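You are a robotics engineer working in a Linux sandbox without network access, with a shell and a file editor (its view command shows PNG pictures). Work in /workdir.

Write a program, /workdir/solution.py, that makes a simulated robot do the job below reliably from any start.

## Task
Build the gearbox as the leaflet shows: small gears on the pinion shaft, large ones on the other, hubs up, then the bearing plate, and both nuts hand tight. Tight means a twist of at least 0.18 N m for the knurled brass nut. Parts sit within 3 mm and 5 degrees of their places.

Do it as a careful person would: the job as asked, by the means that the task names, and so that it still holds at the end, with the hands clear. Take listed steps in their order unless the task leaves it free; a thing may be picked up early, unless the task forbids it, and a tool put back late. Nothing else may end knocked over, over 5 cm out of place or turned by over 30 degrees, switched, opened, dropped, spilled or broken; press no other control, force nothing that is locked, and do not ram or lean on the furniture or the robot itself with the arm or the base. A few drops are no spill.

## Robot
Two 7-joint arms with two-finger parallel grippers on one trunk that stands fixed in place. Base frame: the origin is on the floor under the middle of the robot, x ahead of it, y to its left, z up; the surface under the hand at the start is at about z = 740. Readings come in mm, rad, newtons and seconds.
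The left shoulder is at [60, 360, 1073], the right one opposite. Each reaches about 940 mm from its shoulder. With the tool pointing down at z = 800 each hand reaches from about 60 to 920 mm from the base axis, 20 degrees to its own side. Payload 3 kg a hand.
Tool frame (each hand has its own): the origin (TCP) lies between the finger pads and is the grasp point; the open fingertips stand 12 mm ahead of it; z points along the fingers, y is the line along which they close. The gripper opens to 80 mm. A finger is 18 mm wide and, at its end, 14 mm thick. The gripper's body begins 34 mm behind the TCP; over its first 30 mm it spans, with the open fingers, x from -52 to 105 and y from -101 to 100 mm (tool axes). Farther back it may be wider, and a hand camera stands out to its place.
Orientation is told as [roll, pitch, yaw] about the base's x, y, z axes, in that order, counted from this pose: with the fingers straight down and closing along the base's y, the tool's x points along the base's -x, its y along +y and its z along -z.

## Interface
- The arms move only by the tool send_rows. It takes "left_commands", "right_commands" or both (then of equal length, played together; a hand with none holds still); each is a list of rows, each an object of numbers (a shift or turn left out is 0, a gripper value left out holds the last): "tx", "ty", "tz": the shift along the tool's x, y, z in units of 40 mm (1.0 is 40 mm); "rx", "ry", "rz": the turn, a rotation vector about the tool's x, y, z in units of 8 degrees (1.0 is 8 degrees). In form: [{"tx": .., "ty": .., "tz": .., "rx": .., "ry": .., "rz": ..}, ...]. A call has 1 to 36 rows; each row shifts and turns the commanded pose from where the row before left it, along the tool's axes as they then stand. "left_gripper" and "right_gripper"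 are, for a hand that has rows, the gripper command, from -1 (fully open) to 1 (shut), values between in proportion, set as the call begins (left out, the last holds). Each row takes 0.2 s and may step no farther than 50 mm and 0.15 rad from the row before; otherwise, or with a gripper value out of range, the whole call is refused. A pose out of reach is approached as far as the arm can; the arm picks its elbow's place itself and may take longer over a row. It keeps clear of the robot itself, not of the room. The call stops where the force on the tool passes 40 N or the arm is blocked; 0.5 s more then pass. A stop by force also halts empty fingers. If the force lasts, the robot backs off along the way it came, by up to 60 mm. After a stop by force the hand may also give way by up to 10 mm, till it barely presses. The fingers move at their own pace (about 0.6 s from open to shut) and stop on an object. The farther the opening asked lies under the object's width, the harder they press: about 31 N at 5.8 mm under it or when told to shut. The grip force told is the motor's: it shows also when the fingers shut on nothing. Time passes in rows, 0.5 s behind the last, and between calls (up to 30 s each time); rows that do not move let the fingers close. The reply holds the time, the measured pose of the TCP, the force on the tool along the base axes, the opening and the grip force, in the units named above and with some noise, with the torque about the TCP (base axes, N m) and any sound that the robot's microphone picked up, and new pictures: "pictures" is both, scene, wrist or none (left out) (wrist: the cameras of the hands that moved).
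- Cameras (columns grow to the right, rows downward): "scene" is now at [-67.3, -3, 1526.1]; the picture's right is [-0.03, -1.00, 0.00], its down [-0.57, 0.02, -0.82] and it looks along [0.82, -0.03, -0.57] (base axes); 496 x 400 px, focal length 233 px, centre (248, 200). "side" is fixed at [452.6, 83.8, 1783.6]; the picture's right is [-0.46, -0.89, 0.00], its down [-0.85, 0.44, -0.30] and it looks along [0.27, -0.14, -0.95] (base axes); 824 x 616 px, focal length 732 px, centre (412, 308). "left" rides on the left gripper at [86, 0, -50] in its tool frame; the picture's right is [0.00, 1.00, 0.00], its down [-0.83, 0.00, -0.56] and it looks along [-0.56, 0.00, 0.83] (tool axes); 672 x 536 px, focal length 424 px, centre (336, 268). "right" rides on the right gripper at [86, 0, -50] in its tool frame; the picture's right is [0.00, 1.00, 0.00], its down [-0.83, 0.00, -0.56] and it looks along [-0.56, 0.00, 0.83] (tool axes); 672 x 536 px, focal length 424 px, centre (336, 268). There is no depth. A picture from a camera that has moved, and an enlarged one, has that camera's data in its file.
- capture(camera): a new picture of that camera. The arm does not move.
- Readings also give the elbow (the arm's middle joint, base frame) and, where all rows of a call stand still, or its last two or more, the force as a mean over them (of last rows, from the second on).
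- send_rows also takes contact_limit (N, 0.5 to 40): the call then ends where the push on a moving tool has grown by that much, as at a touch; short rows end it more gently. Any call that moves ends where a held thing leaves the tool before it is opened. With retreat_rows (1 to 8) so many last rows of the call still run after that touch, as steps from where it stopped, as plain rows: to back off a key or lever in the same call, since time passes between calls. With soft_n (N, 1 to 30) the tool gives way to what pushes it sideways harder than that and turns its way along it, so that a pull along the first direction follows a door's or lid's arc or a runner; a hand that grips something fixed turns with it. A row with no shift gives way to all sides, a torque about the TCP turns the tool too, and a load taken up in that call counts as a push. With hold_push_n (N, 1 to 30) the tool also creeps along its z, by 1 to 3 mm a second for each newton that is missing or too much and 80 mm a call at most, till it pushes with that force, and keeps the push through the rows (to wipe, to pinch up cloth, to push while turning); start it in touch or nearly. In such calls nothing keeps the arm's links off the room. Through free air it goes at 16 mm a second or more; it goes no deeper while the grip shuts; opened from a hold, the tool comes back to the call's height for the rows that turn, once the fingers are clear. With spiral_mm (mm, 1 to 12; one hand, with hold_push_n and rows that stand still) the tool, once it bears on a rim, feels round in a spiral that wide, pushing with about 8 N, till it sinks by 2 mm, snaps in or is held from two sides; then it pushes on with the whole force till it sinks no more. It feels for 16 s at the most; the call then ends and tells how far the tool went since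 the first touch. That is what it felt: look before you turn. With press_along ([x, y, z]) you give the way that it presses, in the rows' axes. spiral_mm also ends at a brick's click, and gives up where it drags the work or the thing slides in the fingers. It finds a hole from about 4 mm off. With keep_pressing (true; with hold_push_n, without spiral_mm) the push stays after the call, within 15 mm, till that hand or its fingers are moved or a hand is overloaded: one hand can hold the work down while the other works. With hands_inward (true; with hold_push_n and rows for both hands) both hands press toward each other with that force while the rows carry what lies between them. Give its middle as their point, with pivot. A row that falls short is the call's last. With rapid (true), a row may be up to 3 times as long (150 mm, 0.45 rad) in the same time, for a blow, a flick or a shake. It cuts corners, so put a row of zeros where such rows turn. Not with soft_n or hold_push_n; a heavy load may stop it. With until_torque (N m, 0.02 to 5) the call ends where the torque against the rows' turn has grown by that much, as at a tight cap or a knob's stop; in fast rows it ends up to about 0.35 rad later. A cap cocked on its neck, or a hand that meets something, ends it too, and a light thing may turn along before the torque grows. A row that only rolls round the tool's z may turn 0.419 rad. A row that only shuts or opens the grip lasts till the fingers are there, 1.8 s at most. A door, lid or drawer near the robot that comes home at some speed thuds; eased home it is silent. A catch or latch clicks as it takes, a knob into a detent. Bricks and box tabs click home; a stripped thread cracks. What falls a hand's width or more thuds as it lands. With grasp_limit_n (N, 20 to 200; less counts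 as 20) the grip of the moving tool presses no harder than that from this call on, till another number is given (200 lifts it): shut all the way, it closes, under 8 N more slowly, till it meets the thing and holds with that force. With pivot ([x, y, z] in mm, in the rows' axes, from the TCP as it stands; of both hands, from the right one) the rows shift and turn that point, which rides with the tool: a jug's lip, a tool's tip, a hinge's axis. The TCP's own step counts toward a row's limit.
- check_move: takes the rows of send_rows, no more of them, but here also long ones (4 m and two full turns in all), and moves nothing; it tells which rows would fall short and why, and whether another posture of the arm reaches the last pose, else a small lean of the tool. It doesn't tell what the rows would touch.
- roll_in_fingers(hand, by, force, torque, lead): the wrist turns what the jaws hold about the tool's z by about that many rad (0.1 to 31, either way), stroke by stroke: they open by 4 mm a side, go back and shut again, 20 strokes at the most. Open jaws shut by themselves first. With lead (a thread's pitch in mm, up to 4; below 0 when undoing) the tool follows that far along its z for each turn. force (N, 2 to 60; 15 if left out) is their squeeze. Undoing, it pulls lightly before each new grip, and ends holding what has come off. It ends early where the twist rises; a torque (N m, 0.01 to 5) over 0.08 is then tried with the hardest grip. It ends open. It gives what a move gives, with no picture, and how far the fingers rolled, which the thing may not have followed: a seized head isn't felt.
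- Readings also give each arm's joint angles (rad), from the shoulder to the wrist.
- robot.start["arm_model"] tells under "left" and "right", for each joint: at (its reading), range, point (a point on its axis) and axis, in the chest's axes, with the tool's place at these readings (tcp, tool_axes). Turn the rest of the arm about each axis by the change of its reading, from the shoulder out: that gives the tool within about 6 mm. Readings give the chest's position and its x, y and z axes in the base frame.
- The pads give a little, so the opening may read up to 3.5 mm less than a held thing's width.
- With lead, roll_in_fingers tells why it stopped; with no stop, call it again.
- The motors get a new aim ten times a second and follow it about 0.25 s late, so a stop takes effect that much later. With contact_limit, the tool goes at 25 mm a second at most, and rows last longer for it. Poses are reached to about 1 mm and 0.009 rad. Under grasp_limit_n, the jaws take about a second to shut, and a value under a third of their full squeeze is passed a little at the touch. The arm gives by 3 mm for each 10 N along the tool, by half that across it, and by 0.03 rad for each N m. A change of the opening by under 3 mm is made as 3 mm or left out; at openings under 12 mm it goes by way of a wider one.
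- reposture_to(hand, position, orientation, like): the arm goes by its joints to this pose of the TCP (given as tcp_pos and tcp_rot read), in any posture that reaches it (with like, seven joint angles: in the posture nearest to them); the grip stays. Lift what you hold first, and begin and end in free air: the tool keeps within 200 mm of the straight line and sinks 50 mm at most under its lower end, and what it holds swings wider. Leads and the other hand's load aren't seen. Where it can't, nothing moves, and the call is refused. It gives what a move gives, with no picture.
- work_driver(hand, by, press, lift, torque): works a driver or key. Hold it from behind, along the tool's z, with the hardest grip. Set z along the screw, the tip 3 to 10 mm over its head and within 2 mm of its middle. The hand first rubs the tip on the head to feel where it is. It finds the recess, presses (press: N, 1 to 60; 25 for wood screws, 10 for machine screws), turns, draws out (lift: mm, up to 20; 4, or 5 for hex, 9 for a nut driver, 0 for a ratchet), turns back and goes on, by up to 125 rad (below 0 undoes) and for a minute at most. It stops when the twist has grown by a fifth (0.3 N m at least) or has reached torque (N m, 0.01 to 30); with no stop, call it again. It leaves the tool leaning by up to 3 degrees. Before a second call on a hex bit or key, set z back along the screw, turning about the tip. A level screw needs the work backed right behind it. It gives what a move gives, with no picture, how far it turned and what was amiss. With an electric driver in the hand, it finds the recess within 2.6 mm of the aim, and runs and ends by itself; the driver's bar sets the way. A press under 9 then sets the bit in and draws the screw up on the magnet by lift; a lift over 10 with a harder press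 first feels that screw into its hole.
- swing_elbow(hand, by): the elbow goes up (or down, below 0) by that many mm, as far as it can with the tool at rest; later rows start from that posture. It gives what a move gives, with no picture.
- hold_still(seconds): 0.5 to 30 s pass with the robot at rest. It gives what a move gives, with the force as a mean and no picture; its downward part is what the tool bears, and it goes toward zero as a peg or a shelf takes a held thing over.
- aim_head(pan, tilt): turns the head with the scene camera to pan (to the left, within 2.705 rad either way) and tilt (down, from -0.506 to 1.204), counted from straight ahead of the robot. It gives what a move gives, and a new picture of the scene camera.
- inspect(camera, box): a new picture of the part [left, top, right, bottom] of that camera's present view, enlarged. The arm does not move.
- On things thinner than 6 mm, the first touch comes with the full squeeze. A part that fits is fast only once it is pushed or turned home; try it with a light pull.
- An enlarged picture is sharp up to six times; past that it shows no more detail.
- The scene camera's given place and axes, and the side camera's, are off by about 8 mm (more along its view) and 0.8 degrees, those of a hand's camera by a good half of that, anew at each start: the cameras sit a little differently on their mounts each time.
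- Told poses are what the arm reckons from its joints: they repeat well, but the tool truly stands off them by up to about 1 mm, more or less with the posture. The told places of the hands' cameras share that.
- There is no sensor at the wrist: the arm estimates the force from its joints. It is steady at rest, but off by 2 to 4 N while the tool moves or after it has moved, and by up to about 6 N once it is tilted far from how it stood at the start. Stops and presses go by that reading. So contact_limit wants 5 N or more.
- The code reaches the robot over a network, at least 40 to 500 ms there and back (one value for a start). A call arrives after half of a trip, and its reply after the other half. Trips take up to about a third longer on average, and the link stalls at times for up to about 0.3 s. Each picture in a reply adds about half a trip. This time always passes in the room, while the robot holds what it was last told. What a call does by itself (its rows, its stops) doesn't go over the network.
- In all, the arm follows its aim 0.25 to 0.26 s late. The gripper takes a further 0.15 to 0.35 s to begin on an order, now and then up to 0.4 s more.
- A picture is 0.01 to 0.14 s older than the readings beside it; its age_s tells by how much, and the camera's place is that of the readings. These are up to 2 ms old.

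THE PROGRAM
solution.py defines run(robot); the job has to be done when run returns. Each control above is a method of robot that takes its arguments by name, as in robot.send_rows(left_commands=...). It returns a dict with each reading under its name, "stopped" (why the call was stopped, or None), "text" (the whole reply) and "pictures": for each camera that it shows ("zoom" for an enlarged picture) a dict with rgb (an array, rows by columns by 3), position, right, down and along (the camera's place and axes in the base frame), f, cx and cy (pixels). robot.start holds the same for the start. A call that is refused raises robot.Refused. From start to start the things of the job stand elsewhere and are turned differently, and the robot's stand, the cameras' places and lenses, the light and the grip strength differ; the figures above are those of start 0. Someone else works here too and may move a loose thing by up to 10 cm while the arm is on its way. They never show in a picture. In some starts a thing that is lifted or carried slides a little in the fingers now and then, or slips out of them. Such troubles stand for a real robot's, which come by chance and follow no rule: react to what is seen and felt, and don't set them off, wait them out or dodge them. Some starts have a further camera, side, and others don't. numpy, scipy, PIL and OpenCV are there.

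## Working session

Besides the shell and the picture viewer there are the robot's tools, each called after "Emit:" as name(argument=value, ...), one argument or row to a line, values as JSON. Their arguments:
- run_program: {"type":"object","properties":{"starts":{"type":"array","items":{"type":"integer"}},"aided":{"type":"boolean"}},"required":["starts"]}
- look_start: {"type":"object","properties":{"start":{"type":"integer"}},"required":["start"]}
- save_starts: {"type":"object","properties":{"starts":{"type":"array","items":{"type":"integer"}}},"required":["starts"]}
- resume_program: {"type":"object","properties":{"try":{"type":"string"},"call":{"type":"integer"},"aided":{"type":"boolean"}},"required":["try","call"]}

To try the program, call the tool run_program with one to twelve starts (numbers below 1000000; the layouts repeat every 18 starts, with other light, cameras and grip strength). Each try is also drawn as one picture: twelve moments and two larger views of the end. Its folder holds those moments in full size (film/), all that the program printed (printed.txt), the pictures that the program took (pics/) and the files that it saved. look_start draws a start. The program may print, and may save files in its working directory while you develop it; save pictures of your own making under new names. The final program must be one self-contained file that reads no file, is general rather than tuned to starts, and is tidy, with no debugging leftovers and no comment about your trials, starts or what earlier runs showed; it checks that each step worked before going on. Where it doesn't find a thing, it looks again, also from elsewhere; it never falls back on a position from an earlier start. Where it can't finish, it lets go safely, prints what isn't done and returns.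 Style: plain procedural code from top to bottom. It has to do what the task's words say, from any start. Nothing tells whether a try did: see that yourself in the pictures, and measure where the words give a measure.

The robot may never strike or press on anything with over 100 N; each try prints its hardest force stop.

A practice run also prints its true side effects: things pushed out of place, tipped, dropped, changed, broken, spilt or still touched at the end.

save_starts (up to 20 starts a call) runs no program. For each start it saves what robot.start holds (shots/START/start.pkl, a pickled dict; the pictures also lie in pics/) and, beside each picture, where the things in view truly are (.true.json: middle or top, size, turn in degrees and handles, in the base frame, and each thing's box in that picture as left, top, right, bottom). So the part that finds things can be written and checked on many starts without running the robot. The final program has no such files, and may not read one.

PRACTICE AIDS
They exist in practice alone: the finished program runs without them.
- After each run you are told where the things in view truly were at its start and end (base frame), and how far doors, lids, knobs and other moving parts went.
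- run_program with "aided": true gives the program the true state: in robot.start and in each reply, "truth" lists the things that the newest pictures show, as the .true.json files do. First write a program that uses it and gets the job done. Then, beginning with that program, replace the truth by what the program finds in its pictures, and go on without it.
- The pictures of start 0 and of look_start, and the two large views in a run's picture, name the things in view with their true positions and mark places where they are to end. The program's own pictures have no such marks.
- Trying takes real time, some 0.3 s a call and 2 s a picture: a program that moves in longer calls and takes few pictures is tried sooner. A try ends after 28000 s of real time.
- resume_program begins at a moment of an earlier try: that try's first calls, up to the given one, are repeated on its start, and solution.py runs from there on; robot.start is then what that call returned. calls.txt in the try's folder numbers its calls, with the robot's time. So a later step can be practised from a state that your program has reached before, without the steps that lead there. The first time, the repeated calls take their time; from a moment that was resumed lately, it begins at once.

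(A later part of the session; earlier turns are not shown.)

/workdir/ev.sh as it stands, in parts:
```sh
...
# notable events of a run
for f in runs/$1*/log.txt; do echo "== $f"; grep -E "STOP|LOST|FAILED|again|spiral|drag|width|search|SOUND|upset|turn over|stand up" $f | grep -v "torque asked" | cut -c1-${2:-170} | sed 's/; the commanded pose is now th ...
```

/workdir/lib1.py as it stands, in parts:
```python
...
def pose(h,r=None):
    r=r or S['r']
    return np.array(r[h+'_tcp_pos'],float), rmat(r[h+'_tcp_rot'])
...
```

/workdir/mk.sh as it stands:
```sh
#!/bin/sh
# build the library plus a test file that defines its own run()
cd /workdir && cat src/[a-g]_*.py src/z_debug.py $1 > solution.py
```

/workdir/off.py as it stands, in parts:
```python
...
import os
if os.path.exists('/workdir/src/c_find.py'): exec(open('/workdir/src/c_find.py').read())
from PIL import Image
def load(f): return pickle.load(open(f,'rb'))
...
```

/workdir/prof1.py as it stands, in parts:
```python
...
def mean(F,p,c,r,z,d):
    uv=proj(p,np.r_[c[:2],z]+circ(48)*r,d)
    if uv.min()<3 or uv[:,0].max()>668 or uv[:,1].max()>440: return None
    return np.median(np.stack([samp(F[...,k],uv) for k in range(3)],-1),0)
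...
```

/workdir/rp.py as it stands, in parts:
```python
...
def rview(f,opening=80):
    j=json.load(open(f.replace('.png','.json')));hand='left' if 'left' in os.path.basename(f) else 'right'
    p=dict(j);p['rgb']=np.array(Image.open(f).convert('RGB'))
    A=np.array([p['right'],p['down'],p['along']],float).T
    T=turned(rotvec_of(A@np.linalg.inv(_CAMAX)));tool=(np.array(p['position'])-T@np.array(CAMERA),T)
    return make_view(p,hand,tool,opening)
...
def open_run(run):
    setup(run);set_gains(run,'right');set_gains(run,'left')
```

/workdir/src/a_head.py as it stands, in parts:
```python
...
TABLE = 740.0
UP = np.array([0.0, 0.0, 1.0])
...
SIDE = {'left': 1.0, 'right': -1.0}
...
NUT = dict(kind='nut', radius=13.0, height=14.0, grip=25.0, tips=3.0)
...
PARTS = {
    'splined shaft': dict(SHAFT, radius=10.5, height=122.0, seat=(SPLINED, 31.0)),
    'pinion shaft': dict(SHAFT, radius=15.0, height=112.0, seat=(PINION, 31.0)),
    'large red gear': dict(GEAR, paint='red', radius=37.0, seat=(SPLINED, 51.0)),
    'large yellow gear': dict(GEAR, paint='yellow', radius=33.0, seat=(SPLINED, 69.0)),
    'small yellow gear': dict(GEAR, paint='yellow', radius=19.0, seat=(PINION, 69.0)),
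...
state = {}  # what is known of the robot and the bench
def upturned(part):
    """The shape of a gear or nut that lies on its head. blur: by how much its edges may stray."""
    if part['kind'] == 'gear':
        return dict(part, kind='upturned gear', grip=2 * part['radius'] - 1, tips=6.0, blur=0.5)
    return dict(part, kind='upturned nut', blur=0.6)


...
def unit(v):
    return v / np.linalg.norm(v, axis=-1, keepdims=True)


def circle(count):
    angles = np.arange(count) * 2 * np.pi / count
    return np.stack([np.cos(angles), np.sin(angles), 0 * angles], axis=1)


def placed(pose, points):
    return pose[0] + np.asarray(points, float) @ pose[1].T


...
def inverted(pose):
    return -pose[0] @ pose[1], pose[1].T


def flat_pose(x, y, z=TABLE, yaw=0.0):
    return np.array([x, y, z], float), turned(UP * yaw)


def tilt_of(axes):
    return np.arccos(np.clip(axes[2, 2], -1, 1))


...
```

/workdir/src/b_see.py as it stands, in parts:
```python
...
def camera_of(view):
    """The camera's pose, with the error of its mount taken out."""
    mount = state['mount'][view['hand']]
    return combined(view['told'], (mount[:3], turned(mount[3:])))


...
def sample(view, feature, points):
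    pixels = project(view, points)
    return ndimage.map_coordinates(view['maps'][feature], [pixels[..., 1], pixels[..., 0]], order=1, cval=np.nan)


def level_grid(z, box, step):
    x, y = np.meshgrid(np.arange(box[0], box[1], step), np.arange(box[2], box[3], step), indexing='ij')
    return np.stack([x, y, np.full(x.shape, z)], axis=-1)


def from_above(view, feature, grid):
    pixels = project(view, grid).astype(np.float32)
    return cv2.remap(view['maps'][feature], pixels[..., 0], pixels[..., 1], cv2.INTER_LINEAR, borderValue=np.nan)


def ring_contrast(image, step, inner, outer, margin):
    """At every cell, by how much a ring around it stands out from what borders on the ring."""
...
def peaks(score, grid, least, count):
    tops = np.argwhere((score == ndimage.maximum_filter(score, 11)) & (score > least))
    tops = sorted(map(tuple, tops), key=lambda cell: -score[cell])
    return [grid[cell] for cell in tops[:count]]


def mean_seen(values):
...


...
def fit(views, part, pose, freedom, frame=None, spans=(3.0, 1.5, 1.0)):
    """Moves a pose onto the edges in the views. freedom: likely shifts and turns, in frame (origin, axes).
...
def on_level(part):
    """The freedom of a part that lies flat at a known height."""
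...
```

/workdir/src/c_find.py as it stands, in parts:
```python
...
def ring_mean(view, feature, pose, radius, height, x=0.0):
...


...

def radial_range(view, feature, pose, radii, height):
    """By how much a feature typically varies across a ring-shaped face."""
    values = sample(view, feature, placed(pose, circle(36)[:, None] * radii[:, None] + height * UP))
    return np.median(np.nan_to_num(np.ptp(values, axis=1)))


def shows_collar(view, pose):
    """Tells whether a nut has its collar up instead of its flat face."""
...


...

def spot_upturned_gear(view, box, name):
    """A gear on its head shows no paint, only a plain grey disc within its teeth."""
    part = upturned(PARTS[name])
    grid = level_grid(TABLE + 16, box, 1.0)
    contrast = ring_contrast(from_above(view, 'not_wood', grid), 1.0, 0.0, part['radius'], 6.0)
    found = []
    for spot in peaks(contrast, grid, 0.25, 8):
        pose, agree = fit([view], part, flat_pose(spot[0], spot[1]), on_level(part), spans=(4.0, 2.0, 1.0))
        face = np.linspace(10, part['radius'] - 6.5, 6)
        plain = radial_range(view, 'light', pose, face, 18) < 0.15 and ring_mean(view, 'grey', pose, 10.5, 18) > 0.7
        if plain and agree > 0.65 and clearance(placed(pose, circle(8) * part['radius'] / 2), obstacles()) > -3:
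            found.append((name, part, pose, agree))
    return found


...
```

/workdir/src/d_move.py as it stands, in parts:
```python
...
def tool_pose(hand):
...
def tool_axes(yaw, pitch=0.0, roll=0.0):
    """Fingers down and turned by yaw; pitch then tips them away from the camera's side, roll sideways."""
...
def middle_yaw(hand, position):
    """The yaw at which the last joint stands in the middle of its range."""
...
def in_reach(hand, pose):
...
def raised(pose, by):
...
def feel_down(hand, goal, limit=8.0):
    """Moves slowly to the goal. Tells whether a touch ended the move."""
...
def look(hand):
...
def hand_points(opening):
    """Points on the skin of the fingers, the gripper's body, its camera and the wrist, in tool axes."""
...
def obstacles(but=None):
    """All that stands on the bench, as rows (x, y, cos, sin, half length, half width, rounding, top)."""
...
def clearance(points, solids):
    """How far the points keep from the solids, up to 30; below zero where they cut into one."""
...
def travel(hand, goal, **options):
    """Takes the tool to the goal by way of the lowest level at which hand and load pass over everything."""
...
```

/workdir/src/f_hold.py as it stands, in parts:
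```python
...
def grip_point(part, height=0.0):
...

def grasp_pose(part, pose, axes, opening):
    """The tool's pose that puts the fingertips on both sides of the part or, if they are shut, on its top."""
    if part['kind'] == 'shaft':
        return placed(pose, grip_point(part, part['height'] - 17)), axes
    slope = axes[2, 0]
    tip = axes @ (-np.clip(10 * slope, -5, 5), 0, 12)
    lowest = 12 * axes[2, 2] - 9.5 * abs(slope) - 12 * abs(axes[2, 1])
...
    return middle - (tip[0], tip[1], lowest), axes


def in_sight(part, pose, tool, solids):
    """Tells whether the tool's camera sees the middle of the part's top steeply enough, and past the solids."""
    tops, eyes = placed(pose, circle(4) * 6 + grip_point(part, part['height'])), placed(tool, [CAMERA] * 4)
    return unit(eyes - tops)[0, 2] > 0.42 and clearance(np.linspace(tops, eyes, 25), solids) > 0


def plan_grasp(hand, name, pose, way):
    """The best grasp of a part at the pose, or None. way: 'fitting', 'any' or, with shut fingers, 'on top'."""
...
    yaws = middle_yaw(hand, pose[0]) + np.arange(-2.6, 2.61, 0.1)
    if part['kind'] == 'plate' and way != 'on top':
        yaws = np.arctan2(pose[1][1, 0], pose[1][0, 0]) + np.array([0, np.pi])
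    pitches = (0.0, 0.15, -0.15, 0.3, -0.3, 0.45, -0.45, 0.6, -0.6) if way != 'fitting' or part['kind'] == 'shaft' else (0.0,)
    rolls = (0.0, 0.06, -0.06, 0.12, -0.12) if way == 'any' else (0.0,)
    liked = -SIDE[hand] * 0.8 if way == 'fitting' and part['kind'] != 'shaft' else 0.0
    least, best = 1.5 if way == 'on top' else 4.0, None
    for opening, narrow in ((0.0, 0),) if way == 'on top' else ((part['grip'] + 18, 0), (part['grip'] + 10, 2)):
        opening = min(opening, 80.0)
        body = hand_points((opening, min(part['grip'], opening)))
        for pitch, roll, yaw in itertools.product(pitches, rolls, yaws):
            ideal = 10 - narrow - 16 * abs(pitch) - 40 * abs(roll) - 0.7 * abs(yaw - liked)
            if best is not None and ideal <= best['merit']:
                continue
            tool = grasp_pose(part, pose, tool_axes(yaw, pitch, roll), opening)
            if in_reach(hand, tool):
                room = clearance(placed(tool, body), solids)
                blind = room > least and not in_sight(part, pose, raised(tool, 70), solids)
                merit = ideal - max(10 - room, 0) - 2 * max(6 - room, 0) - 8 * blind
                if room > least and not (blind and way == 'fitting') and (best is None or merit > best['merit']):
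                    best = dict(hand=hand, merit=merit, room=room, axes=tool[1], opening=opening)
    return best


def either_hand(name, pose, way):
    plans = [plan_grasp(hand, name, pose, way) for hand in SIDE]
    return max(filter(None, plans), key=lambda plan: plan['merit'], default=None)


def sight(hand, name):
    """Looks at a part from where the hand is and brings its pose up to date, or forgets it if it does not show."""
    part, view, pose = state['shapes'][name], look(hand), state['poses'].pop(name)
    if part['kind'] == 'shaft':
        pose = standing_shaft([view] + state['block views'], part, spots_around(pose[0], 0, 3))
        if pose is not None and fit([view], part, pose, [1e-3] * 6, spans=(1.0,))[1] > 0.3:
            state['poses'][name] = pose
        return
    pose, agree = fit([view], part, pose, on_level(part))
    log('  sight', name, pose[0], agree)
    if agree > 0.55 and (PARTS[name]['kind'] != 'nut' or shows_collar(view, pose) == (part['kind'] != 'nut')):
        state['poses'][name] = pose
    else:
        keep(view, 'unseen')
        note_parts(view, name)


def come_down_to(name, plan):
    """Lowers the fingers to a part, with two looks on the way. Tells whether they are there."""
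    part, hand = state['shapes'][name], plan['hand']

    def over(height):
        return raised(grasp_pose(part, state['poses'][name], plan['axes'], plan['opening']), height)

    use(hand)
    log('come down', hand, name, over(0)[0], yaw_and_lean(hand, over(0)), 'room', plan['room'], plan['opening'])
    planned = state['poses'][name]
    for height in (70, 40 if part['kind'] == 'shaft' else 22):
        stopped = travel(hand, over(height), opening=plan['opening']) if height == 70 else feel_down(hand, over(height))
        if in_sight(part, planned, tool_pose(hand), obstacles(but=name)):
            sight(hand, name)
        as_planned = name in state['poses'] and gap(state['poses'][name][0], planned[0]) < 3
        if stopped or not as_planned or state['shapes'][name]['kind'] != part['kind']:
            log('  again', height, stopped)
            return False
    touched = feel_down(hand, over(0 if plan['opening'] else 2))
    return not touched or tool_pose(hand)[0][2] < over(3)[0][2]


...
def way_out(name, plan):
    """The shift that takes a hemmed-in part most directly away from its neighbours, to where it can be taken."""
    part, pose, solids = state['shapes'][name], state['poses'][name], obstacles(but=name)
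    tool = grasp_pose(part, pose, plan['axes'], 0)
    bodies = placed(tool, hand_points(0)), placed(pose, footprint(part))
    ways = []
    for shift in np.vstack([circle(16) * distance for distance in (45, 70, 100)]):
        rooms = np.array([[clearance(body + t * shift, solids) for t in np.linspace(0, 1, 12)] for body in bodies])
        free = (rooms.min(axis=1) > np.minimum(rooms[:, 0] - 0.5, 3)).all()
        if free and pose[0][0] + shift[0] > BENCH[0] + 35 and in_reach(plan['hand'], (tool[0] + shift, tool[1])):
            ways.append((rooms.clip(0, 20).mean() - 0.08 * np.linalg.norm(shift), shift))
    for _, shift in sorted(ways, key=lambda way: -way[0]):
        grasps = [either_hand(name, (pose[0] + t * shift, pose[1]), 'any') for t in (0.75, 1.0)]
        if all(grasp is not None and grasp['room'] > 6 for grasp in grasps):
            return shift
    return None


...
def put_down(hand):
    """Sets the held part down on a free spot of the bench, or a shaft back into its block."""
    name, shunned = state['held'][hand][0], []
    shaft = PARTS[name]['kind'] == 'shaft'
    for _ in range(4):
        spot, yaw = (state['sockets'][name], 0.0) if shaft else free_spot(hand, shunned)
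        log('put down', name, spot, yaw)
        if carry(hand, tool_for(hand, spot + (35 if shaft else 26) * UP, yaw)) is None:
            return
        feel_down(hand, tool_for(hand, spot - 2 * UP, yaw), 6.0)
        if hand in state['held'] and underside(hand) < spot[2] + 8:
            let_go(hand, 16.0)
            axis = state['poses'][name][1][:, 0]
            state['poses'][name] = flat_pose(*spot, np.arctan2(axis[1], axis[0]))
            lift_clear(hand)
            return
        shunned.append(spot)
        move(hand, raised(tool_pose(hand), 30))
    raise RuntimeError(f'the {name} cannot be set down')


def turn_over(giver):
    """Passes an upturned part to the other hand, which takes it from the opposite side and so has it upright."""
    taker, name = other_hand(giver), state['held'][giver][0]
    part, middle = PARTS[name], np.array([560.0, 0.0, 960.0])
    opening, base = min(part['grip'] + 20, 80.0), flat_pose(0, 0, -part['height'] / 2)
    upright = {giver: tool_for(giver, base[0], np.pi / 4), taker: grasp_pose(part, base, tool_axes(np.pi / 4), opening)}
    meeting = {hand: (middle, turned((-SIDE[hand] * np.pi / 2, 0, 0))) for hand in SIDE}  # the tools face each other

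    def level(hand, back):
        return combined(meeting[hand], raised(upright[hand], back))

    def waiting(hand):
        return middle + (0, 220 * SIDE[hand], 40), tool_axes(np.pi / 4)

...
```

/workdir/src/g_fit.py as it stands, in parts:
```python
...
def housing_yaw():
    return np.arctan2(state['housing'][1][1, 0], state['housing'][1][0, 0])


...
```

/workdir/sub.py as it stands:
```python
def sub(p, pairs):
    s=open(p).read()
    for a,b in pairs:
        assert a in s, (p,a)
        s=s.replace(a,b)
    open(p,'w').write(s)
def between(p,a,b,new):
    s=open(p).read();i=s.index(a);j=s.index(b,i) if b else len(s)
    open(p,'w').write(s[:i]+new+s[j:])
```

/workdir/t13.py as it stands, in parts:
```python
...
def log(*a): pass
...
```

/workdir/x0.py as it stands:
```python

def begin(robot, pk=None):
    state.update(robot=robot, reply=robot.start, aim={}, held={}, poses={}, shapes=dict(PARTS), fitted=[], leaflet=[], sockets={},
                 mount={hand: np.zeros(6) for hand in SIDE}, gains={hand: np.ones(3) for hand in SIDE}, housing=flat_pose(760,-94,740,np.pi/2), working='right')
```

View /workdir/pics/a.png

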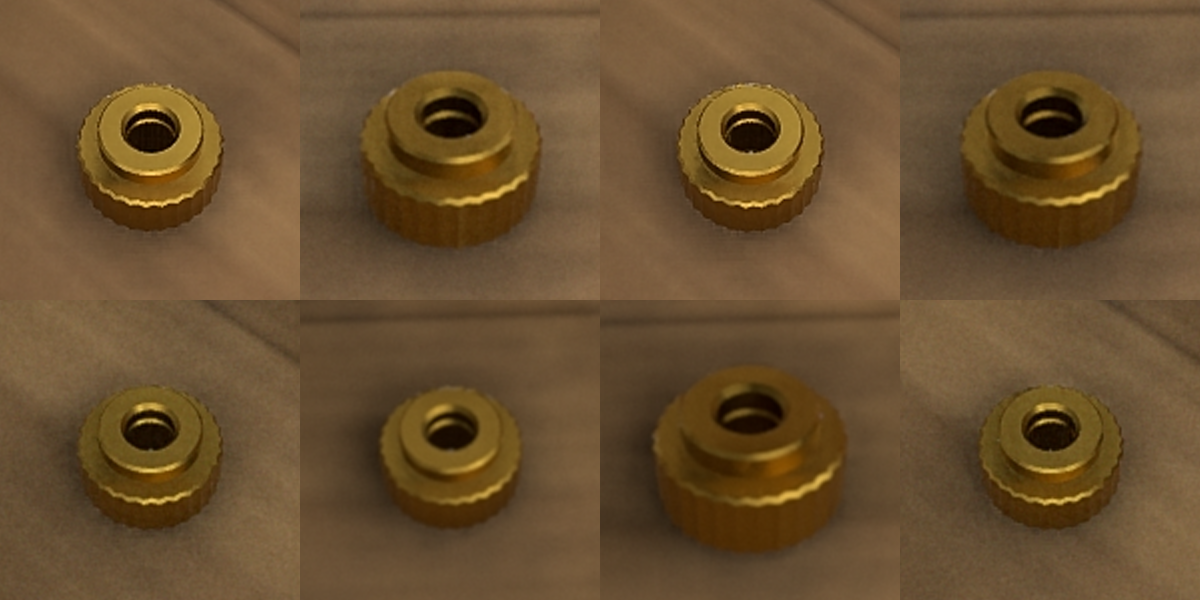

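```bash
cd /workdir && cat > t24.py <<'EOF'
exec(open('/workdir/rp.py').read())
import sys
from multiprocessing import Pool
UN=upturned(NUT)
def near_range(view,pose,feature,lo=7,hi=11):
    ways=circle(36);ways=ways[ways@unit((camera_of(view)[0]-pose[0])*(1,1,0))>0.5]
    v=sample(view,feature,placed(pose,ways[:,None]*np.linspace(lo,hi,9)[:,None]+14*UP))
    return np.median(np.nan_to_num(np.ptp(v,axis=1)))
def job(run):
    cv2.setNumThreads(1)
    open_run(run);out=[]
    for f in sorted(glob.glob(run+'/pics/*_[lr]*.png'))[8:]:
        if 'side' in f: continue
        v=rview(f,43)
        eye=camera_of(v)[0]
        if v['tool'][0][2]>945 or v['tool'][0][2]<835:
            box=(max(500,eye[0]-250),min(900,eye[0]+250),max(-500,eye[1]-250),min(400,eye[1]+250))
            grid = level_grid(TABLE + 14, box, 1.0)
            brass = ring_contrast(np.minimum(from_above(v, 'yellow', grid), 0.4), 1.0, 5.0, 12.0, 4.0)
            hole = -ring_contrast(from_above(v, 'light', grid), 1.0, 0.0, 3.5, 5.0)
            for spot in peaks(brass.clip(0) * hole.clip(0), grid, 0.02, 5):
                q,b=fit([v],NUT,flat_pose(*spot[:2]),on_level(NUT));p,a=fit([v],UN,flat_pose(*spot[:2]),on_level(NUT))
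                face=sample(v,'yellow',placed(p,np.vstack([circle(24)*r+14*UP for r in (6,8)])))
                if max(a,b)>0.5 and np.isfinite(face).all() and face.mean()>0.12 and (face<0.3*face.mean()).mean()<0.1:
                    out.append((f,p[0][0],p[0][1],np.linalg.norm(eye-p[0]),unit(eye-p[0])[2],b,a,near_range(v,q,'light'),near_range(v,p,'light'),near_range(v,q,'yellow'),near_range(v,p,'yellow')))
    return out
runs=sorted(glob.glob('runs/017_*')+glob.glob('runs/022_*')+glob.glob('runs/015_start11'))
R=sum(Pool(os.cpu_count()).map(job,runs),[])
pickle.dump(R,open('/tmp/nuts.pkl','wb'));print(len(R))
EOF
nproc; time python t24.py
```

```text
2
421
real	1m20.701s
user	2m20.944s
sys	0m5.094s
```

```bash
cd /workdir && grep -hE "UPSET (first|second)" -A3 runs/022_start{19,8}/log.txt | grep -E "come down" | cut -c1-80; python - <<'EOF'
import pickle,numpy as np
R=pickle.load(open('/tmp/nuts.pkl','rb'))
np.set_printoptions(precision=2,suppress=True,linewidth=200)
def up(r):
    n=int(r[0].split('/')[-1][:3]) if r[0].split('/')[-1][3]=='_' else int(r[0].split('/')[-1][:4])
    if '015_start11' in r[0]: return np.hypot(r[1]-626,r[2]-79)<5
    if '022' in r[0] and np.hypot(r[1]-570,r[2]+220)<5: return None
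    return False
for lab in (False,True,None):
  for near in (True,False):
    A=np.array([r[3:] for r in R if up(r)==lab and (r[3]<200)==near]) 
    if len(A)==0: continue
    print(lab,'near' if near else 'far',len(A))
    print(np.percentile(A,[0,3,50,97,100],axis=0))
for r in R:
    if up(r) is None: print(r[0][5:],np.array(r[3:]))
EOF
```

```text
1274 #646 come down right first nut [569.3 -221.2 755.0] (0.751 [0.000 -0.000 0.
1711 #752 come down right second nut [569.7 -220.8 755.0] (0.752 [0.000 -0.000 0
1349 #605 come down right first nut [569.0 -220.4 755.0] (0.753 [0.000 -0.000 0.
False near 140
[[ 95.33   0.49   0.49   0.46   0.01   0.01   0.01   0.01]
 [108.4    0.54   0.64   0.51   0.02   0.02   0.02   0.02]
 [147.16   0.74   0.91   0.58   0.05   0.05   0.06   0.06]
 [191.95   0.94   1.     0.66   0.15   0.22   0.2    0.18]
 [196.55   0.99   1.     0.89   0.73   0.67   0.32   0.3 ]]
False far 197
[[200.83   0.42   0.42   0.54   0.01   0.01   0.01   0.02]
 [212.48   0.44   0.56   0.56   0.02   0.02   0.02   0.03]
 [347.24   0.84   0.82   0.78   0.04   0.06   0.05   0.09]
 [435.24   0.97   1.     0.99   0.23   0.56   0.16   0.17]
 [475.2    1.     1.     1.     0.41   0.77   0.27   0.21]]
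True near 17
[[125.39   0.7    0.37   0.94   0.24   0.8    0.21   0.18]
 [125.62   0.7    0.37   0.94   0.26   0.83   0.22   0.18]
 [162.3    0.84   0.4    0.95   0.8    0.93   0.28   0.26]
 [163.05   0.84   0.55   1.     1.     0.98   0.35   0.31]
 [163.17   0.84   0.56   1.     1.01   1.     0.35   0.31]]
True far 12
[[292.75   0.97   0.74   0.99   0.23   0.23   0.07   0.07]
 [292.83   0.97   0.74   0.99   0.23   0.23   0.08   0.07]
 [293.63   0.97   0.81   1.     0.27   0.27   0.1    0.1 ]
 [297.58   0.97   0.9    1.     0.36   0.36   0.15   0.15]
 [299.12   0.97   0.91   1.     0.38   0.39   0.15   0.15]]
None near 41
[[120.22   0.69   0.26   0.57   0.04   0.03   0.07   0.07]
 [120.81   0.69   0.31   0.57   0.05   0.06   0.08   0.09]
 [157.71   0.84   0.6    0.95   0.61   0.8    0.33   0.3 ]
 [166.86   0.86   0.89   1.     0.96   1.01   0.45   0.41]
 [167.77   0.86   0.91   1.     0.98   1.02   0.5    0.42]]
None far 14
[[288.1    0.95   0.57   0.89   0.14   0.12   0.08   0.07]
 [288.43   0.95   0.58   0.89   0.15   0.13   0.08   0.07]
 [300.75   0.95   0.65   0.97   0.27   0.28   0.1    0.1 ]
 [308.6    0.98   0.85   1.     0.35   0.36   0.12   0.12]
 [308.61   0.98   0.89   1.     0.35   0.36   0.12   0.13]]
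022_start19/pics/704_right.png [288.95   0.97   0.8    1.     0.14   0.12   0.09   0.1 ]
022_start19/pics/706_right.png [159.24   0.84   0.62   0.94   0.43   0.81   0.38   0.37]
022_start19/pics/710_left.png [158.24   0.83   0.6    0.94   0.56   0.72   0.3    0.27]
022_start19/pics/712_left.png [120.22   0.69   0.4    1.     0.56   0.54   0.2    0.2 ]
022_start19/pics/735_right.png [158.86   0.84   0.91   0.6    0.05   0.06   0.07   0.12]
022_start19/pics/738_right.png [120.99   0.7    0.89   0.58   0.06   0.06   0.09   0.09]
022_start19/pics/815_right.png [289.53   0.97   0.77   1.     0.17   0.16   0.09   0.09]
022_start19/pics/817_right.png [158.35   0.84   0.57   0.97   0.41   0.87   0.43   0.4 ]
022_start19/pics/821_left.png [159.76   0.83   0.66   0.95   0.6    0.76   0.28   0.27]
022_start19/pics/823_left.png [122.68   0.7    0.49   1.     0.54   0.57   0.18   0.18]
022_start19/pics/826_left.png [300.86   0.95   0.62   0.92   0.27   0.27   0.1    0.11]
022_start19/pics/829_right.png [158.25   0.84   0.55   0.92   0.34   0.75   0.41   0.41]
022_start19/pics/833_left.png [159.55   0.83   0.66   0.95   0.64   0.86   0.34   0.3 ]
022_start19/pics/835_left.png [121.22   0.7    0.45   1.     0.66   0.65   0.28   0.27]
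022_start19/pics/838_left.png [300.54   0.95   0.6    0.9    0.24   0.24   0.1    0.09]
022_start19/pics/841_right.png [157.59   0.84   0.62   0.95   0.37   0.78   0.35   0.39]
022_start19/pics/845_left.png [159.1    0.84   0.62   0.95   0.62   0.8    0.31   0.3 ]
022_start19/pics/847_left.png [121.92   0.69   0.47   1.     0.57   0.55   0.23   0.22]
022_start19/pics/850_left.png [300.63   0.95   0.57   0.97   0.28   0.27   0.09   0.08]
022_start19/pics/853_right.png [158.01   0.84   0.62   0.94   0.36   0.81   0.41   0.42]
022_start19/pics/858_left.png [158.5    0.83   0.66   0.95   0.61   0.84   0.31   0.26]
022_start19/pics/860_left.png [120.82   0.69   0.47   1.     0.61   0.6    0.23   0.23]
022_start19/pics/863_left.png [300.45   0.95   0.6    0.89   0.31   0.31   0.1    0.1 ]
022_start19/pics/866_right.png [158.04   0.84   0.6    0.94   0.38   0.86   0.45   0.41]
022_start19/pics/869_right.png [289.46   0.97   0.74   1.     0.15   0.15   0.12   0.13]
022_start19/pics/871_right.png [158.53   0.84   0.58   0.94   0.43   0.83   0.38   0.38]
022_start19/pics/875_left.png [158.73   0.83   0.64   0.94   0.63   0.85   0.33   0.31]
022_start19/pics/877_left.png [121.73   0.69   0.51   0.98   0.44   0.44   0.18   0.16]
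022_start19/pics/900_right.png [158.35   0.84   0.89   0.57   0.04   0.03   0.08   0.07]
022_start19/pics/902_right.png [120.81   0.7    0.83   0.57   0.07   0.07   0.09   0.09]
022_start8/pics/663_right.png [288.1    0.98   0.89   1.     0.25   0.24   0.09   0.1 ]
022_start8/pics/665_right.png [157.38   0.86   0.26   0.96   0.94   0.94   0.41   0.4 ]
022_start8/pics/669_left.png [167.77   0.84   0.62   0.92   0.84   0.99   0.41   0.3 ]
022_start8/pics/671_left.png [128.96   0.72   0.47   1.     0.75   0.78   0.29   0.28]
022_start8/pics/674_left.png [308.61   0.95   0.62   1.     0.35   0.34   0.12   0.11]
022_start8/pics/677_right.png [156.91   0.86   0.38   0.96   0.92   0.91   0.4    0.38]
022_start8/pics/681_left.png [166.87   0.84   0.66   0.95   0.75   1.     0.35   0.31]
022_start8/pics/683_left.png [128.66   0.72   0.51   0.98   0.7    0.69   0.21   0.19]
022_start8/pics/686_left.png [308.01   0.95   0.62   0.94   0.3    0.29   0.09   0.08]
022_start8/pics/689_right.png [157.19   0.86   0.6    0.94   0.57   0.9    0.5    0.41]
022_start8/pics/694_left.png [165.64   0.84   0.64   0.92   0.84   1.02   0.4    0.36]
022_start8/pics/696_left.png [127.4    0.72   0.48   0.97   0.66   0.67   0.25   0.25]
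022_start8/pics/699_left.png [307.76   0.96   0.66   0.94   0.35   0.36   0.12   0.12]
022_start8/pics/702_right.png [157.37   0.86   0.3    0.96   0.98   0.96   0.34   0.35]
022_start8/pics/706_left.png [166.21   0.84   0.64   0.92   0.78   1.01   0.38   0.37]
022_start8/pics/708_left.png [128.28   0.72   0.44   0.98   0.7    0.67   0.25   0.28]
022_start8/pics/711_left.png [308.26   0.95   0.74   0.94   0.35   0.36   0.11   0.11]
022_start8/pics/714_right.png [157.41   0.86   0.32   0.96   0.96   0.91   0.33   0.37]
022_start8/pics/718_left.png [166.63   0.84   0.6    0.92   0.73   1.     0.42   0.37]
022_start8/pics/720_left.png [128.83   0.72   0.37   1.     0.69   0.65   0.28   0.29]
022_start8/pics/723_left.png [308.51   0.95   0.64   0.96   0.3    0.3    0.08   0.07]
022_start8/pics/725_left.png [166.85   0.84   0.66   0.91   0.76   0.96   0.39   0.33]
022_start8/pics/728_left.png [128.34   0.72   0.46   0.97   0.79   0.78   0.33   0.31]
022_start8/pics/731_left.png [308.58   0.95   0.68   0.97   0.27   0.29   0.11   0.1 ]
022_start8/pics/734_right.png [157.71   0.86   0.66   0.97   0.56   0.94   0.45   0.34]
```

```bash
cd /workdir && python - <<'EOF'
from sub import *
between('src/c_find.py','def radial_range','def spot_upturned_gear','''def radial_range(view, pose, ways, radii, height):
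    """By how much the brightness typically varies across a ring-shaped face, along the given ways out."""
    values = sample(view, 'light', placed(pose, ways[:, None] * radii[:, None] + height * UP))
    return np.median(np.nan_to_num(np.ptp(values, axis=1)))


def fit_nut(view, pose):
    """Fits a nut that lies either way up. Gives its shape, its pose and the agreement."""
    upright, over = (fit([view], part, pose, on_level(part)) for part in (NUT, upturned(NUT)))
    near_side = circle(36)[circle(36) @ unit((camera_of(view)[0] - pose[0]) * (1, 1, 0)) @ pose[1] > 0.5]
    collar = radial_range(view, over[0], near_side, np.linspace(7, 11, 9), NUT['height']) > 0.33
    return (upturned(NUT), *over) if collar and over[1] > upright[1] + 0.1 else (NUT, *upright)


def spot_nuts(view, box):
    grid = level_grid(TABLE + 14, box, 1.0)
    brass = ring_contrast(np.minimum(from_above(view, 'yellow', grid), 0.4), 1.0, 5.0, 12.0, 4.0)
    hole = -ring_contrast(from_above(view, 'light', grid), 1.0, 0.0, 3.5, 5.0)
    found = []
    for spot in peaks(brass.clip(0) * hole.clip(0), grid, 0.02, 5):
        part, pose, agree = fit_nut(view, flat_pose(spot[0], spot[1]))
        radii = (7, 10) if part is NUT else (6, 8)
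        face = sample(view, 'yellow', placed(pose, np.vstack([circle(24) * radius + 14 * UP for radius in radii])))
        if agree > 0.5 and mean_seen(face) > 0.12 and (face < 0.3 * mean_seen(face)).mean() < 0.1:
            found.append(('nut', part, pose, agree))
    return found


''')
sub('src/c_find.py',[("circle(36)[circle(36) @ unit((camera_of(view)[0] - pose[0]) * (1, 1, 0)) @ pose[1] > 0.5]","circle(36)[circle(36) @ unit(placed(inverted(pose), camera_of(view)[0]) * (1, 1, 0)) > 0.5]"),
("""        face = np.linspace(10, part['radius'] - 6.5, 6)
        plain = radial_range(view, 'light', pose, face, 18) < 0.15 and ring_mean(view, 'grey', pose, 10.5, 18) > 0.7
""","""        plain = (radial_range(view, pose, circle(36), np.linspace(10, part['radius'] - 6.5, 6), 18) < 0.15
                 and ring_mean(view, 'grey', pose, 10.5, 18) > 0.7)
""")])
between('src/f_hold.py','def grasp_pose','def in_sight','''def grasp_pose(part, pose, axes, opening, aside=0.0):
    """The tool's pose that puts the fingertips on both sides of the part or, if they are shut, on its top.

    aside: how far from the middle of the pads the part then is.
    """
    if part['kind'] == 'shaft':
        return placed(pose, grip_point(part, part['height'] - 17)), axes
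    slope = axes[2, 0]
    tip = axes @ (np.clip(aside - 10 * slope, -5, 5), 0, 12)
    lowest = 12 * axes[2, 2] - 9.5 * abs(slope) - 12 * abs(axes[2, 1])
    middle = placed(pose, grip_point(part, part['tips'] if opening else part['height']))
    return middle - (tip[0], tip[1], lowest), axes


''')
between('src/f_hold.py','def plan_grasp','def either_hand','''def plan_grasp(hand, name, pose, way):
    """The best grasp of a part at the pose, or None. way: 'fitting', 'any' or, with shut fingers, 'on top'."""
    part, solids = state['shapes'][name], obstacles(but=name)
    yaws = middle_yaw(hand, pose[0]) + np.arange(-2.6, 2.61, 0.1)
    if part['kind'] == 'plate' and way != 'on top':
        yaws = yaw_of(pose) + np.array([0, np.pi])
    pitches = (0.0,) if way == 'fitting' and part['kind'] != 'shaft' else np.array([0, 1, -1, 2, -2, 3, -3, 4, -4]) * 0.15
    rolls, asides = ((0.0, 0.06, -0.06, 0.12, -0.12), (0.0, 4.0, -4.0)) if way == 'any' else ((0.0,), (0.0,))
    liked = -SIDE[hand] * 0.8 if way == 'fitting' and part['kind'] != 'shaft' else 0.0
    least, best = 1.5 if way == 'on top' else 4.0, None
    for opening, narrow in ((0.0, 0),) if way == 'on top' else ((part['grip'] + 18, 0), (part['grip'] + 10, 2)):
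        opening = min(opening, 80.0)
        body = hand_points((opening, min(part['grip'], opening)))
        for aside, pitch, roll, yaw in itertools.product(asides, pitches, rolls, yaws):
            ideal = 10 - narrow - abs(aside) - 16 * abs(pitch) - 40 * abs(roll) - 0.7 * abs(yaw - liked)
            if best is not None and ideal <= best['merit']:
                continue
            grasp = tool_axes(yaw, pitch, roll), opening, aside
            tool = grasp_pose(part, pose, *grasp)
            room = clearance(placed(tool, body), solids) if in_reach(hand, tool) else 0
            if room > least:
                blind = not in_sight(part, pose, raised(tool, 70), solids)
                merit = ideal - max(10 - room, 0) - 2 * max(6 - room, 0) - 8 * blind
                if not (blind and way == 'fitting') and (best is None or merit > best['merit']):
                    best = dict(hand=hand, merit=merit, room=room, grasp=grasp, opening=opening)
    return best


''')
sub('src/f_hold.py',[
("grasp_pose(part, state['poses'][name], plan['axes'], plan['opening'])","grasp_pose(part, state['poses'][name], *plan['grasp'])"),
("grasp_pose(part, pose, plan['axes'], 0)","grasp_pose(part, pose, *plan['grasp'])"),
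("'room', plan['room'], plan['opening'])","'room', plan['room'], plan['grasp'][1:])"),
("""    pose, agree = fit([view], part, pose, on_level(part))
    log('  sight', name, pose[0], agree)
    if agree > 0.55 and (PARTS[name]['kind'] != 'nut' or shows_collar(view, pose) == (part['kind'] != 'nut')):
        state['poses'][name] = pose
""","""    if PARTS[name]['kind'] == 'nut':
        part, pose, agree = fit_nut(view, pose)
    else:
        pose, agree = fit([view], part, pose, on_level(part))
    log('  sight', name, part['kind'], pose[0], agree)
    if agree > 0.55:
        state['poses'][name], state['shapes'][name] = pose, part
"""),
("np.array([560.0, 0.0, 960.0])","np.array([610.0, 0.0, 875.0])"),
("middle + (0, 220 * SIDE[hand], 40)","middle + (0, 200 * SIDE[hand], 0)"),
("""            axis = state['poses'][name][1][:, 0]
            state['poses'][name] = flat_pose(*spot, np.arctan2(axis[1], axis[0]))
""","""            state['poses'][name] = flat_pose(*spot, yaw_of(state['poses'][name]))
"""),
])
sub('src/a_head.py',[('''def tilt_of(axes):
    return np.arccos(np.clip(axes[2, 2], -1, 1))
''','''def yaw_of(pose):
    return np.arctan2(pose[1][1, 0], pose[1][0, 0])
''')])
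sub('src/g_fit.py',[("    return np.arctan2(state['housing'][1][1, 0], state['housing'][1][0, 0])","    return yaw_of(state['housing'])")])
EOF
grep -n "tilt_of" src/*.py; cat t13.py | head -40; sh mk.sh x2.py
```

```text
import json,glob,time,sys
for f in ('a_head','b_see','c_find','d_move','e_survey','f_hold','g_fit'): exec(open(f'/workdir/src/{f}.py').read())
def log(*a): pass
def layout(s):
    th={}
    for f in glob.glob(f'shots/{s}/pics/*.true.json'):
        for t in json.load(open(f))['things']: th[(t['name'],tuple(t['centre']))]=t
    P={};nuts=['first nut','second nut']
    for (n,c),t in th.items():
        n=n.replace(' marked','')
        if 'nut' in n: n=nuts.pop(0)
        if n not in PARTS: continue
        y=np.radians(t['yaw'])+np.pi
        P[n]=flat_pose(c[0],c[1],748 if 'shaft' in n else 740,y)
        if 'plate' in n: P[n]=(placed(P[n],(-19,0,0)),P[n][1])
    a,b=P['pinion shaft'][0],P['splined shaft'][0]
    state.update(poses=P,housing=flat_pose(760,-94,740,np.pi/2),block=flat_pose(*(a+b)[:2]/2,740,np.arctan2(*(a-b)[1::-1])),leaflet=[(930,y) for y in range(-230,140,12)],held={},fitted=[])
if __name__=='__main__':
  for s in range(18):
    layout(s);out=[]
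    for n in PARTS:
        t=time.time();pose=state['poses'][n]
        p=plan_grasp('right',n,pose,'fitting');w='fit'
        if p is None: p=either_hand(n,pose,'any');w='any'
        if p is None: p=either_hand(n,pose,'on top');w='TOP'
        if p is None: out.append(f'{n} NONE')
        else:
            yaw,lean=yaw_and_lean(p['hand'],(pose[0],p['axes']))
            if p['room']<7 or np.linalg.norm(lean)>.2 or w=='TOP': out.append(f"{n} {pose[0][:2].round()} {w} {p['hand']} room {p['room']:.1f} yaw {yaw:.1f} lean {np.linalg.norm(lean):.2f} {time.time()-t:.0f}s")
        state['poses'][n]=seat_of(n)
    print(s,'; '.join(out))
```

Emit:
run_program(
  starts=[19,8],
  aided=true,
)

```text
start 19: the program ran to its end; ended at 2049 s after 800 calls; force stops 0; side effects: none; picture: runs/023_start19/film.png
truly, at the start (base frame, mm): pinion shaft middle [887.0, -235.0, 804.0], turned -87.0 degrees; splined shaft middle [890.0, -305.0, 809.0], turned -87.0 degrees; large red marked gear middle [609.0, -213.0, 749.0], turned -58.0 degrees; large yellow marked gear middle [698.0, 169.0, 749.0], turned -106.0 degrees; small yellow marked gear middle [629.0, -318.0, 749.0], turned 63.0 degrees; large green marked gear middle [780.0, -245.0, 749.0], turned -171.0 degrees; small green marked gear middle [581.0, 186.0, 749.0], turned 140.0 degrees; large blue marked gear middle [786.0, -346.0, 749.0], turned -142.0 degrees; small blue marked gear middle [714.0, 327.0, 749.0], turned 152.0 degrees; bearing plate middle [644.0, -37.0, 746.0], turned -98.0 degrees; knurled brass nut middle [580.0, -33.0, 747.0], turned 10.0 degrees; knurled brass nut middle [773.0, 150.0, 747.0], turned 13.0 degrees
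truly, at the end (base frame, mm): pinion shaft middle [760.0, -46.0, 827.0], turned -94.0 degrees; splined shaft middle [760.0, -94.0, 832.0], turned -74.0 degrees; large red marked gear middle [760.0, -94.0, 800.0], turned -16.0 degrees; large yellow marked gear middle [760.0, -94.0, 818.0], turned -22.0 degrees; large green marked gear middle [760.0, -94.0, 836.0], turned -89.0 degrees; small green marked gear middle [760.0, -46.0, 836.0], turned -170.0 degrees; large blue marked gear middle [760.0, -94.0, 854.0], turned -94.0 degrees; small blue marked gear middle [760.0, -46.0, 854.0], turned -157.0 degrees; bearing plate middle [760.0, -75.0, 870.0], turned -90.0 degrees; knurled brass nut middle [760.0, -148.0, 881.0], turned 38.0 degrees; knurled brass nut middle [760.0, -2.0, 881.0], turned 43.0 degrees

start 8: the program crashed; ended at 1828 s after 698 calls; force stops 1, the hardest at 40 N; side effects: none; picture: runs/023_start8/film.png
truly, at the start (base frame, mm): pinion shaft middle [841.0, -244.0, 804.0], turned -95.0 degrees; splined shaft middle [835.0, -314.0, 809.0], turned -95.0 degrees; large red marked gear middle [622.0, -242.0, 749.0], turned -53.0 degrees; large yellow marked gear middle [706.0, 182.0, 749.0], turned -89.0 degrees; small yellow marked gear middle [623.0, -345.0, 749.0], turned 112.0 degrees; large green marked gear middle [735.0, -238.0, 749.0], turned -161.0 degrees; small green marked gear middle [602.0, 210.0, 749.0], turned 136.0 degrees; large blue marked gear middle [725.0, -377.0, 749.0], turned -157.0 degrees; small blue marked gear middle [716.0, 302.0, 749.0], turned 157.0 degrees; bearing plate middle [573.0, -37.0, 746.0], turned -81.0 degrees; knurled brass nut middle [688.0, 13.0, 747.0], turned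 21.0 degrees; knurled brass nut middle [778.0, 220.0, 747.0], turned -13.0 degrees; shaft block middle [838.0, -279.0, 752.0], turned -95.0 degrees
truly, at the end (base frame, mm): pinion shaft middle [760.0, -46.0, 827.0], turned -99.0 degrees; splined shaft middle [760.0, -94.0, 832.0], turned -99.0 degrees; large red marked gear middle [760.0, -94.0, 800.0], turned -4.0 degrees; large yellow marked gear middle [760.0, -94.0, 818.0], turned -23.0 degrees; small yellow marked gear middle [760.0, -46.0, 818.0], turned 168.0 degrees; large green marked gear middle [760.0, -94.0, 836.0], turned -142.0 degrees; small green marked gear middle [760.0, -46.0, 836.0], turned -168.0 degrees; large blue marked gear middle [760.0, -94.0, 854.0], turned -111.0 degrees; small blue marked gear middle [760.0, -46.0, 854.0], turned -157.0 degrees; bearing plate middle [760.0, -75.0, 870.0], turned -90.0 degrees; knurled brass nut middle [688.0, 13.0, 747.0], turned 21.0 degrees; knurled brass nut middle [760.0, -148.0, 881.0], turned -19.0 degrees; shaft block middle [838.0, -279.0, 752.0], turned -95.0 degrees; leaflet middle [1060.0, -143.0, 873.0], turned -78.0 degrees
Traceback (most recent call last):
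  File "solution.py", line 1387, in run
    if not any(fit_part(name) for _ in range(6)):
           ~~~^^^^^^^^^^^^^^^^^^^^^^^^^^^^^^^^^^
  File "solution.py", line 1387, in <genexpr>
    if not any(fit_part(name) for _ in range(6)):
               ~~~~~~~~^^^^^^
  File "solution.py", line 1457, in fit_part
    turn_over(plan['hand'])
    ~~~~~~~~~^^^^^^^^^^^^^^
  File "solution.py", line 1142, in turn_over
    taker, name = other_hand(giver), state['held'][giver][0]
                                     ~~~~~~~~~~~~~^^^^^^^
KeyError: 'right'
```

```bash
cd /workdir && for s in 19 8; do echo "=== $s"; grep -E "STOP|LOST|FAILED|again|spiral|drag|width|search|SOUND" runs/023_start$s/log.txt | grep -v "torque asked" | grep -v "0.300) True" | cut -c1-190 | sed 's/; the commanded pose is now the measured one//; s/send_rows stopped in//' | tail -22; done; grep -E "second nut|first nut" runs/023_start8/log.txt | tail -32 | cut -c1-170;  grep "come down.*second nut" runs/023_start19/log.txt | cut -c1-170
```

```text
=== 19
248 #130   again 22 False
474 #246 search small yellow gear left ((600.5 110.3 950) 0.779 -0.300) False
628 #319 search large green gear left ((599.0 100.6 950) 0.787 -0.300) False
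779 #392 search small green gear left ((590.5 180.0 950) 0.785 -0.300) False
917 #463 search large blue gear left ((589.5 180.3 950) 0.791 -0.300) False
1144 #577 drag bearing plate [-17.22 41.6 0.000]
1164 #584   dragged [-16.40 40.3 -1.78] None
1280 #646   again 70 None
1758 #746   again 70 None
=== 8
316 #147   again 22 False
448 #201    STOP  row 1 (right hand): the force on the tool passed its limit at 40 N (the readings are from after the stop); the commanded pose is now the me ((478.8 399.
1404 #616   again 70 None
1395 #612 UPSET first nut ((knurled brass  (610.0 -201.0 747.0) 180))
1400 #614 search first nut right ((609.8 -200.2 950) 0.784 -0.300) True
1400 #614 come down right first nut [609.3 -200.8 755.0] (0.768 [0.000 -0.000 0.000]) room 30.0 (43.0 0.000)
1404 #616   sight first nut upturned nut [609.9 -200.4 740.0] 0.955
1408 #618 come down left first nut [609.9 -200.4 755.0] (0.020 [0.000 -0.000 0.000]) room 30.0 (43.0 0.000)
1414 #620   sight first nut upturned nut [610.3 -199.7 740.0] 0.955
1419 #622   sight first nut upturned nut [610.0 -200.1 740.0] 1.000
1425 #626   hold first nut [-0.288 -0.018 15.40] (TRUE (([-0.028 0.083 8.60] 180)))
1425 #626 turn over first nut left
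1431 #628   hold first nut [-0.288 -0.018 15.40] (TRUE (([-0.117 0.458 9.10] 180)))
1439 #631   hold first nut [-0.288 -0.018 15.40] (TRUE (([-0.329 0.418 9.40] 90)))
1460 #638 put down first nut [610.0 -200.0 740.0] 0.782
1464 #640   hold first nut [0.005 -0.116 14.15] was [0.000 0.000 15.00] 0.929 24.9 (TRUE (([-0.495 -0.020 8.10] 0)))
1470 #643 come down right first nut [610.0 -200.0 755.0] (0.768 [0.000 -0.000 0.000]) room 30.0 (43.0 0.000)
1472 #645   sight first nut nut [611.2 -199.7 740.0] 0.925
1477 #647   sight first nut nut [611.2 -199.5 740.0] 0.962
1483 #651   hold first nut [0.148 0.071 14.79] was [0.160 -0.000 14.80] 0.951 25.2 (TRUE (([0.675 -0.154 7.50] 0)))
1488 #653   hold first nut [0.168 -0.035 15.21] was [0.148 0.071 14.79] 0.829 25.2 (TRUE (([0.717 0.258 8.30] 0)))
1491 #655 inserted first nut True 881.9 seat 874.0 entry 890.0 (-0.700 2.00 1.70) (TRUE (([0.816 -0.108 8.10] 0)))
1709 #668   seated first nut 0.692 -0.112 (((688.0 13.00 747.0) 21.0 0) ((760.0 -148.0 881.0) -19.00 0))
1709 #668 come down right second nut [682.6 12.83 757.9] (0.122 [0.055 -0.447 0.000]) room 4.64 (35.0 -4.00)
1723 #670   sight second nut nut [688.5 13.15 740.0] 0.868
1729 #673 come down right second nut [683.6 12.56 757.9] (0.121 [0.054 -0.447 0.000]) room 4.90 (35.0 -4.00)
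1742 #675   sight second nut nut [688.4 12.99 740.0] 0.830
1749 #678 come down right second nut [683.5 12.40 757.9] (0.121 [0.054 -0.447 0.000]) room 5.01 (35.0 -4.00)
1763 #680   sight second nut nut [688.2 13.08 740.0] 0.868
1769 #683 come down right second nut [683.3 12.48 757.9] (0.121 [0.054 -0.447 0.000]) room 4.98 (35.0 -4.00)
1782 #685   sight second nut nut [688.2 12.96 740.0] 0.774
1789 #688 come down right second nut [683.3 12.37 757.9] (0.121 [0.054 -0.447 0.000]) room 5.09 (35.0 -4.00)
1801 #690   sight second nut nut [688.0 12.97 740.0] 0.906
1808 #693 come down right second nut [683.1 12.38 757.9] (0.121 [0.054 -0.447 0.000]) room 5.08 (35.0 -4.00)
1821 #695   sight second nut nut [688.3 12.98 740.0] 0.774
1679 #703 come down left second nut [774.3 154.4 757.3] (-1.77 [-0.294 0.060 0.000]) room 6.40 (43.0 -4.00)
1702 #716 come down left second nut [610.0 160.0 755.0] (-0.034 [0.000 -0.000 0.000]) room 30.0 (43.0 0.000)
1755 #744 come down right second nut [609.0 -200.5 755.0] (0.768 [0.000 -0.000 0.000]) room 30.0 (43.0 0.000)
1762 #748 come down left second nut [609.9 -200.2 755.0] (0.020 [0.000 -0.000 0.000]) room 30.0 (43.0 0.000)
1816 #773 come down right second nut [610.0 -200.0 755.0] (0.768 [0.000 -0.000 0.000]) room 30.0 (43.0 0.000)
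```

```bash
cd /workdir && grep -B6 -A6 "#201" runs/023_start8/log.txt | cut -c1-210; sed -n 667,675p runs/023_start8/calls.txt; grep -E "come down.*nut|drag" runs/01[456]_start8/log.txt | cut -c1-200; ls runs/023_start8/pics | tail -8
```

```text
410 #187   hold large yellow gear [0.907 -0.000 18.00] (TRUE (([0.383 0.122 8.50] 180)))
418 #190   hold large yellow gear [0.907 -0.000 18.00] (TRUE (([0.481 0.181 9.80] 90)))
425 #192   meeting (([611.4 8.90 873.8] (1.70 1.000 -3.90)) ([610.1 -13.60 875.3] (-1.50 1.10 -2.20))) None
428 #194   passed ((80.1 (2.20 0.600 -2.10)) (23.8 (-0.900 1.40 -1.80)))
439 #197 put down large yellow gear [610.0 -200.0 740.0] 0.784
443 #199   hold large yellow gear [0.420 -0.199 22.2] was [0.000 0.000 23.0] 1.000 23.8 (TRUE (([0.822 -0.169 13.20] 1)))
448 #201    STOP send_rows stopped in row 1 (right hand): the force on the tool passed its limit at 40 N (the readings are from after the stop); the commanded pose is now the me ((478.8 399.4 999.9) (609.6 -199
449 #202 come down right large yellow gear [610.0 -200.0 763.0] (0.768 [0.000 -0.000 0.000]) room 30.0 (42.5 0.000)
452 #204   sight large yellow gear gear [610.7 -200.8 740.0] 1.000
456 #206   sight large yellow gear gear [610.5 -200.7 740.0] 1.000
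463 #210   hold large yellow gear [-0.225 0.102 22.5] was [-0.154 0.026 22.7] 0.955 23.8 (TRUE (([0.398 0.020 13.30] 0)))
468 #212   hold large yellow gear [-0.238 -0.166 22.8] was [-0.225 0.102 22.5] 0.985 23.8 (TRUE (([0.100 -0.000 13.90] 0)))
473 #214 inserted large yellow gear False 839.0 seat 809.0 entry 893.0 (-2.00 1.10 -3.20) (TRUE (([0.000 0.172 13.80] 0)))
667 1707.5 s send_rows
668 1708.6 s send_rows
669 1721.8 s send_rows
670 1722.9 s send_rows
671 1726.4 s send_rows
672 1727.8 s send_rows
673 1729.1 s send_rows
674 1741.3 s send_rows
675 1742.4 s send_rows
runs/015_start8/log.txt:488 #232 come down left first nut [778.3 220.7 755.0] (0.623 [0.000 -0.000 0.000]) room 12.97 43.0
runs/015_start8/log.txt:518 #246 come down right first nut [610.0 160.0 755.0] (0.543 [0.000 -0.000 0.000]) room 13.10 43.0
runs/015_start8/log.txt:744 #265 drag second nut [-30.0 0.000 0.000]
runs/015_start8/log.txt:752 #266 come down left second nut [688.2 13.27 766.0] (0.110 [0.000 -0.000 0.000]) room 5.10 0.000
runs/015_start8/log.txt:773 #274 come down right second nut [658.2 13.27 755.0] (0.043 [0.000 -0.000 0.000]) room 6.00 43.0
runs/015_start8/log.txt:780 #277 come down right second nut [661.4 12.43 755.0] (0.040 [0.000 -0.000 0.000]) room 6.00 35.0
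742_right.json
742_right.png
747_right.json
747_right.png
753_right.json
753_right.png
758_right.json
758_right.png
```

```bash
cd /workdir && cat x0.py > x1.py && cat >> x1.py <<'EOF'
from PIL import Image
def run(robot):
    begin(robot)
    r=robot.start;print(r['right_tcp_pos'],r['right_tcp_rot'],r['right_ft_force'],r['right_ft_torque'],r['stopped'])
    r=robot.hold_still(seconds=1);print(r['right_tcp_pos'],r['right_ft_force'],r['right_ft_torque'])
    for k in range(3):
        feel_down('right',raised(tool_pose('right'),-4),8);r=state['reply'];print(r['right_tcp_pos'],r['right_ft_force'],r['right_ft_torque'],r['stopped'])
    v=look('right');Image.fromarray(v['rgb']).save('w.png')
    travel('left',(np.array([600,260,830.]),tool_axes(-1.57,0.3)),opening=80)
    v=look('left');Image.fromarray(v['rgb']).save('l.png')
EOF
sh mk.sh x1.py
```

```text
(no output)
```

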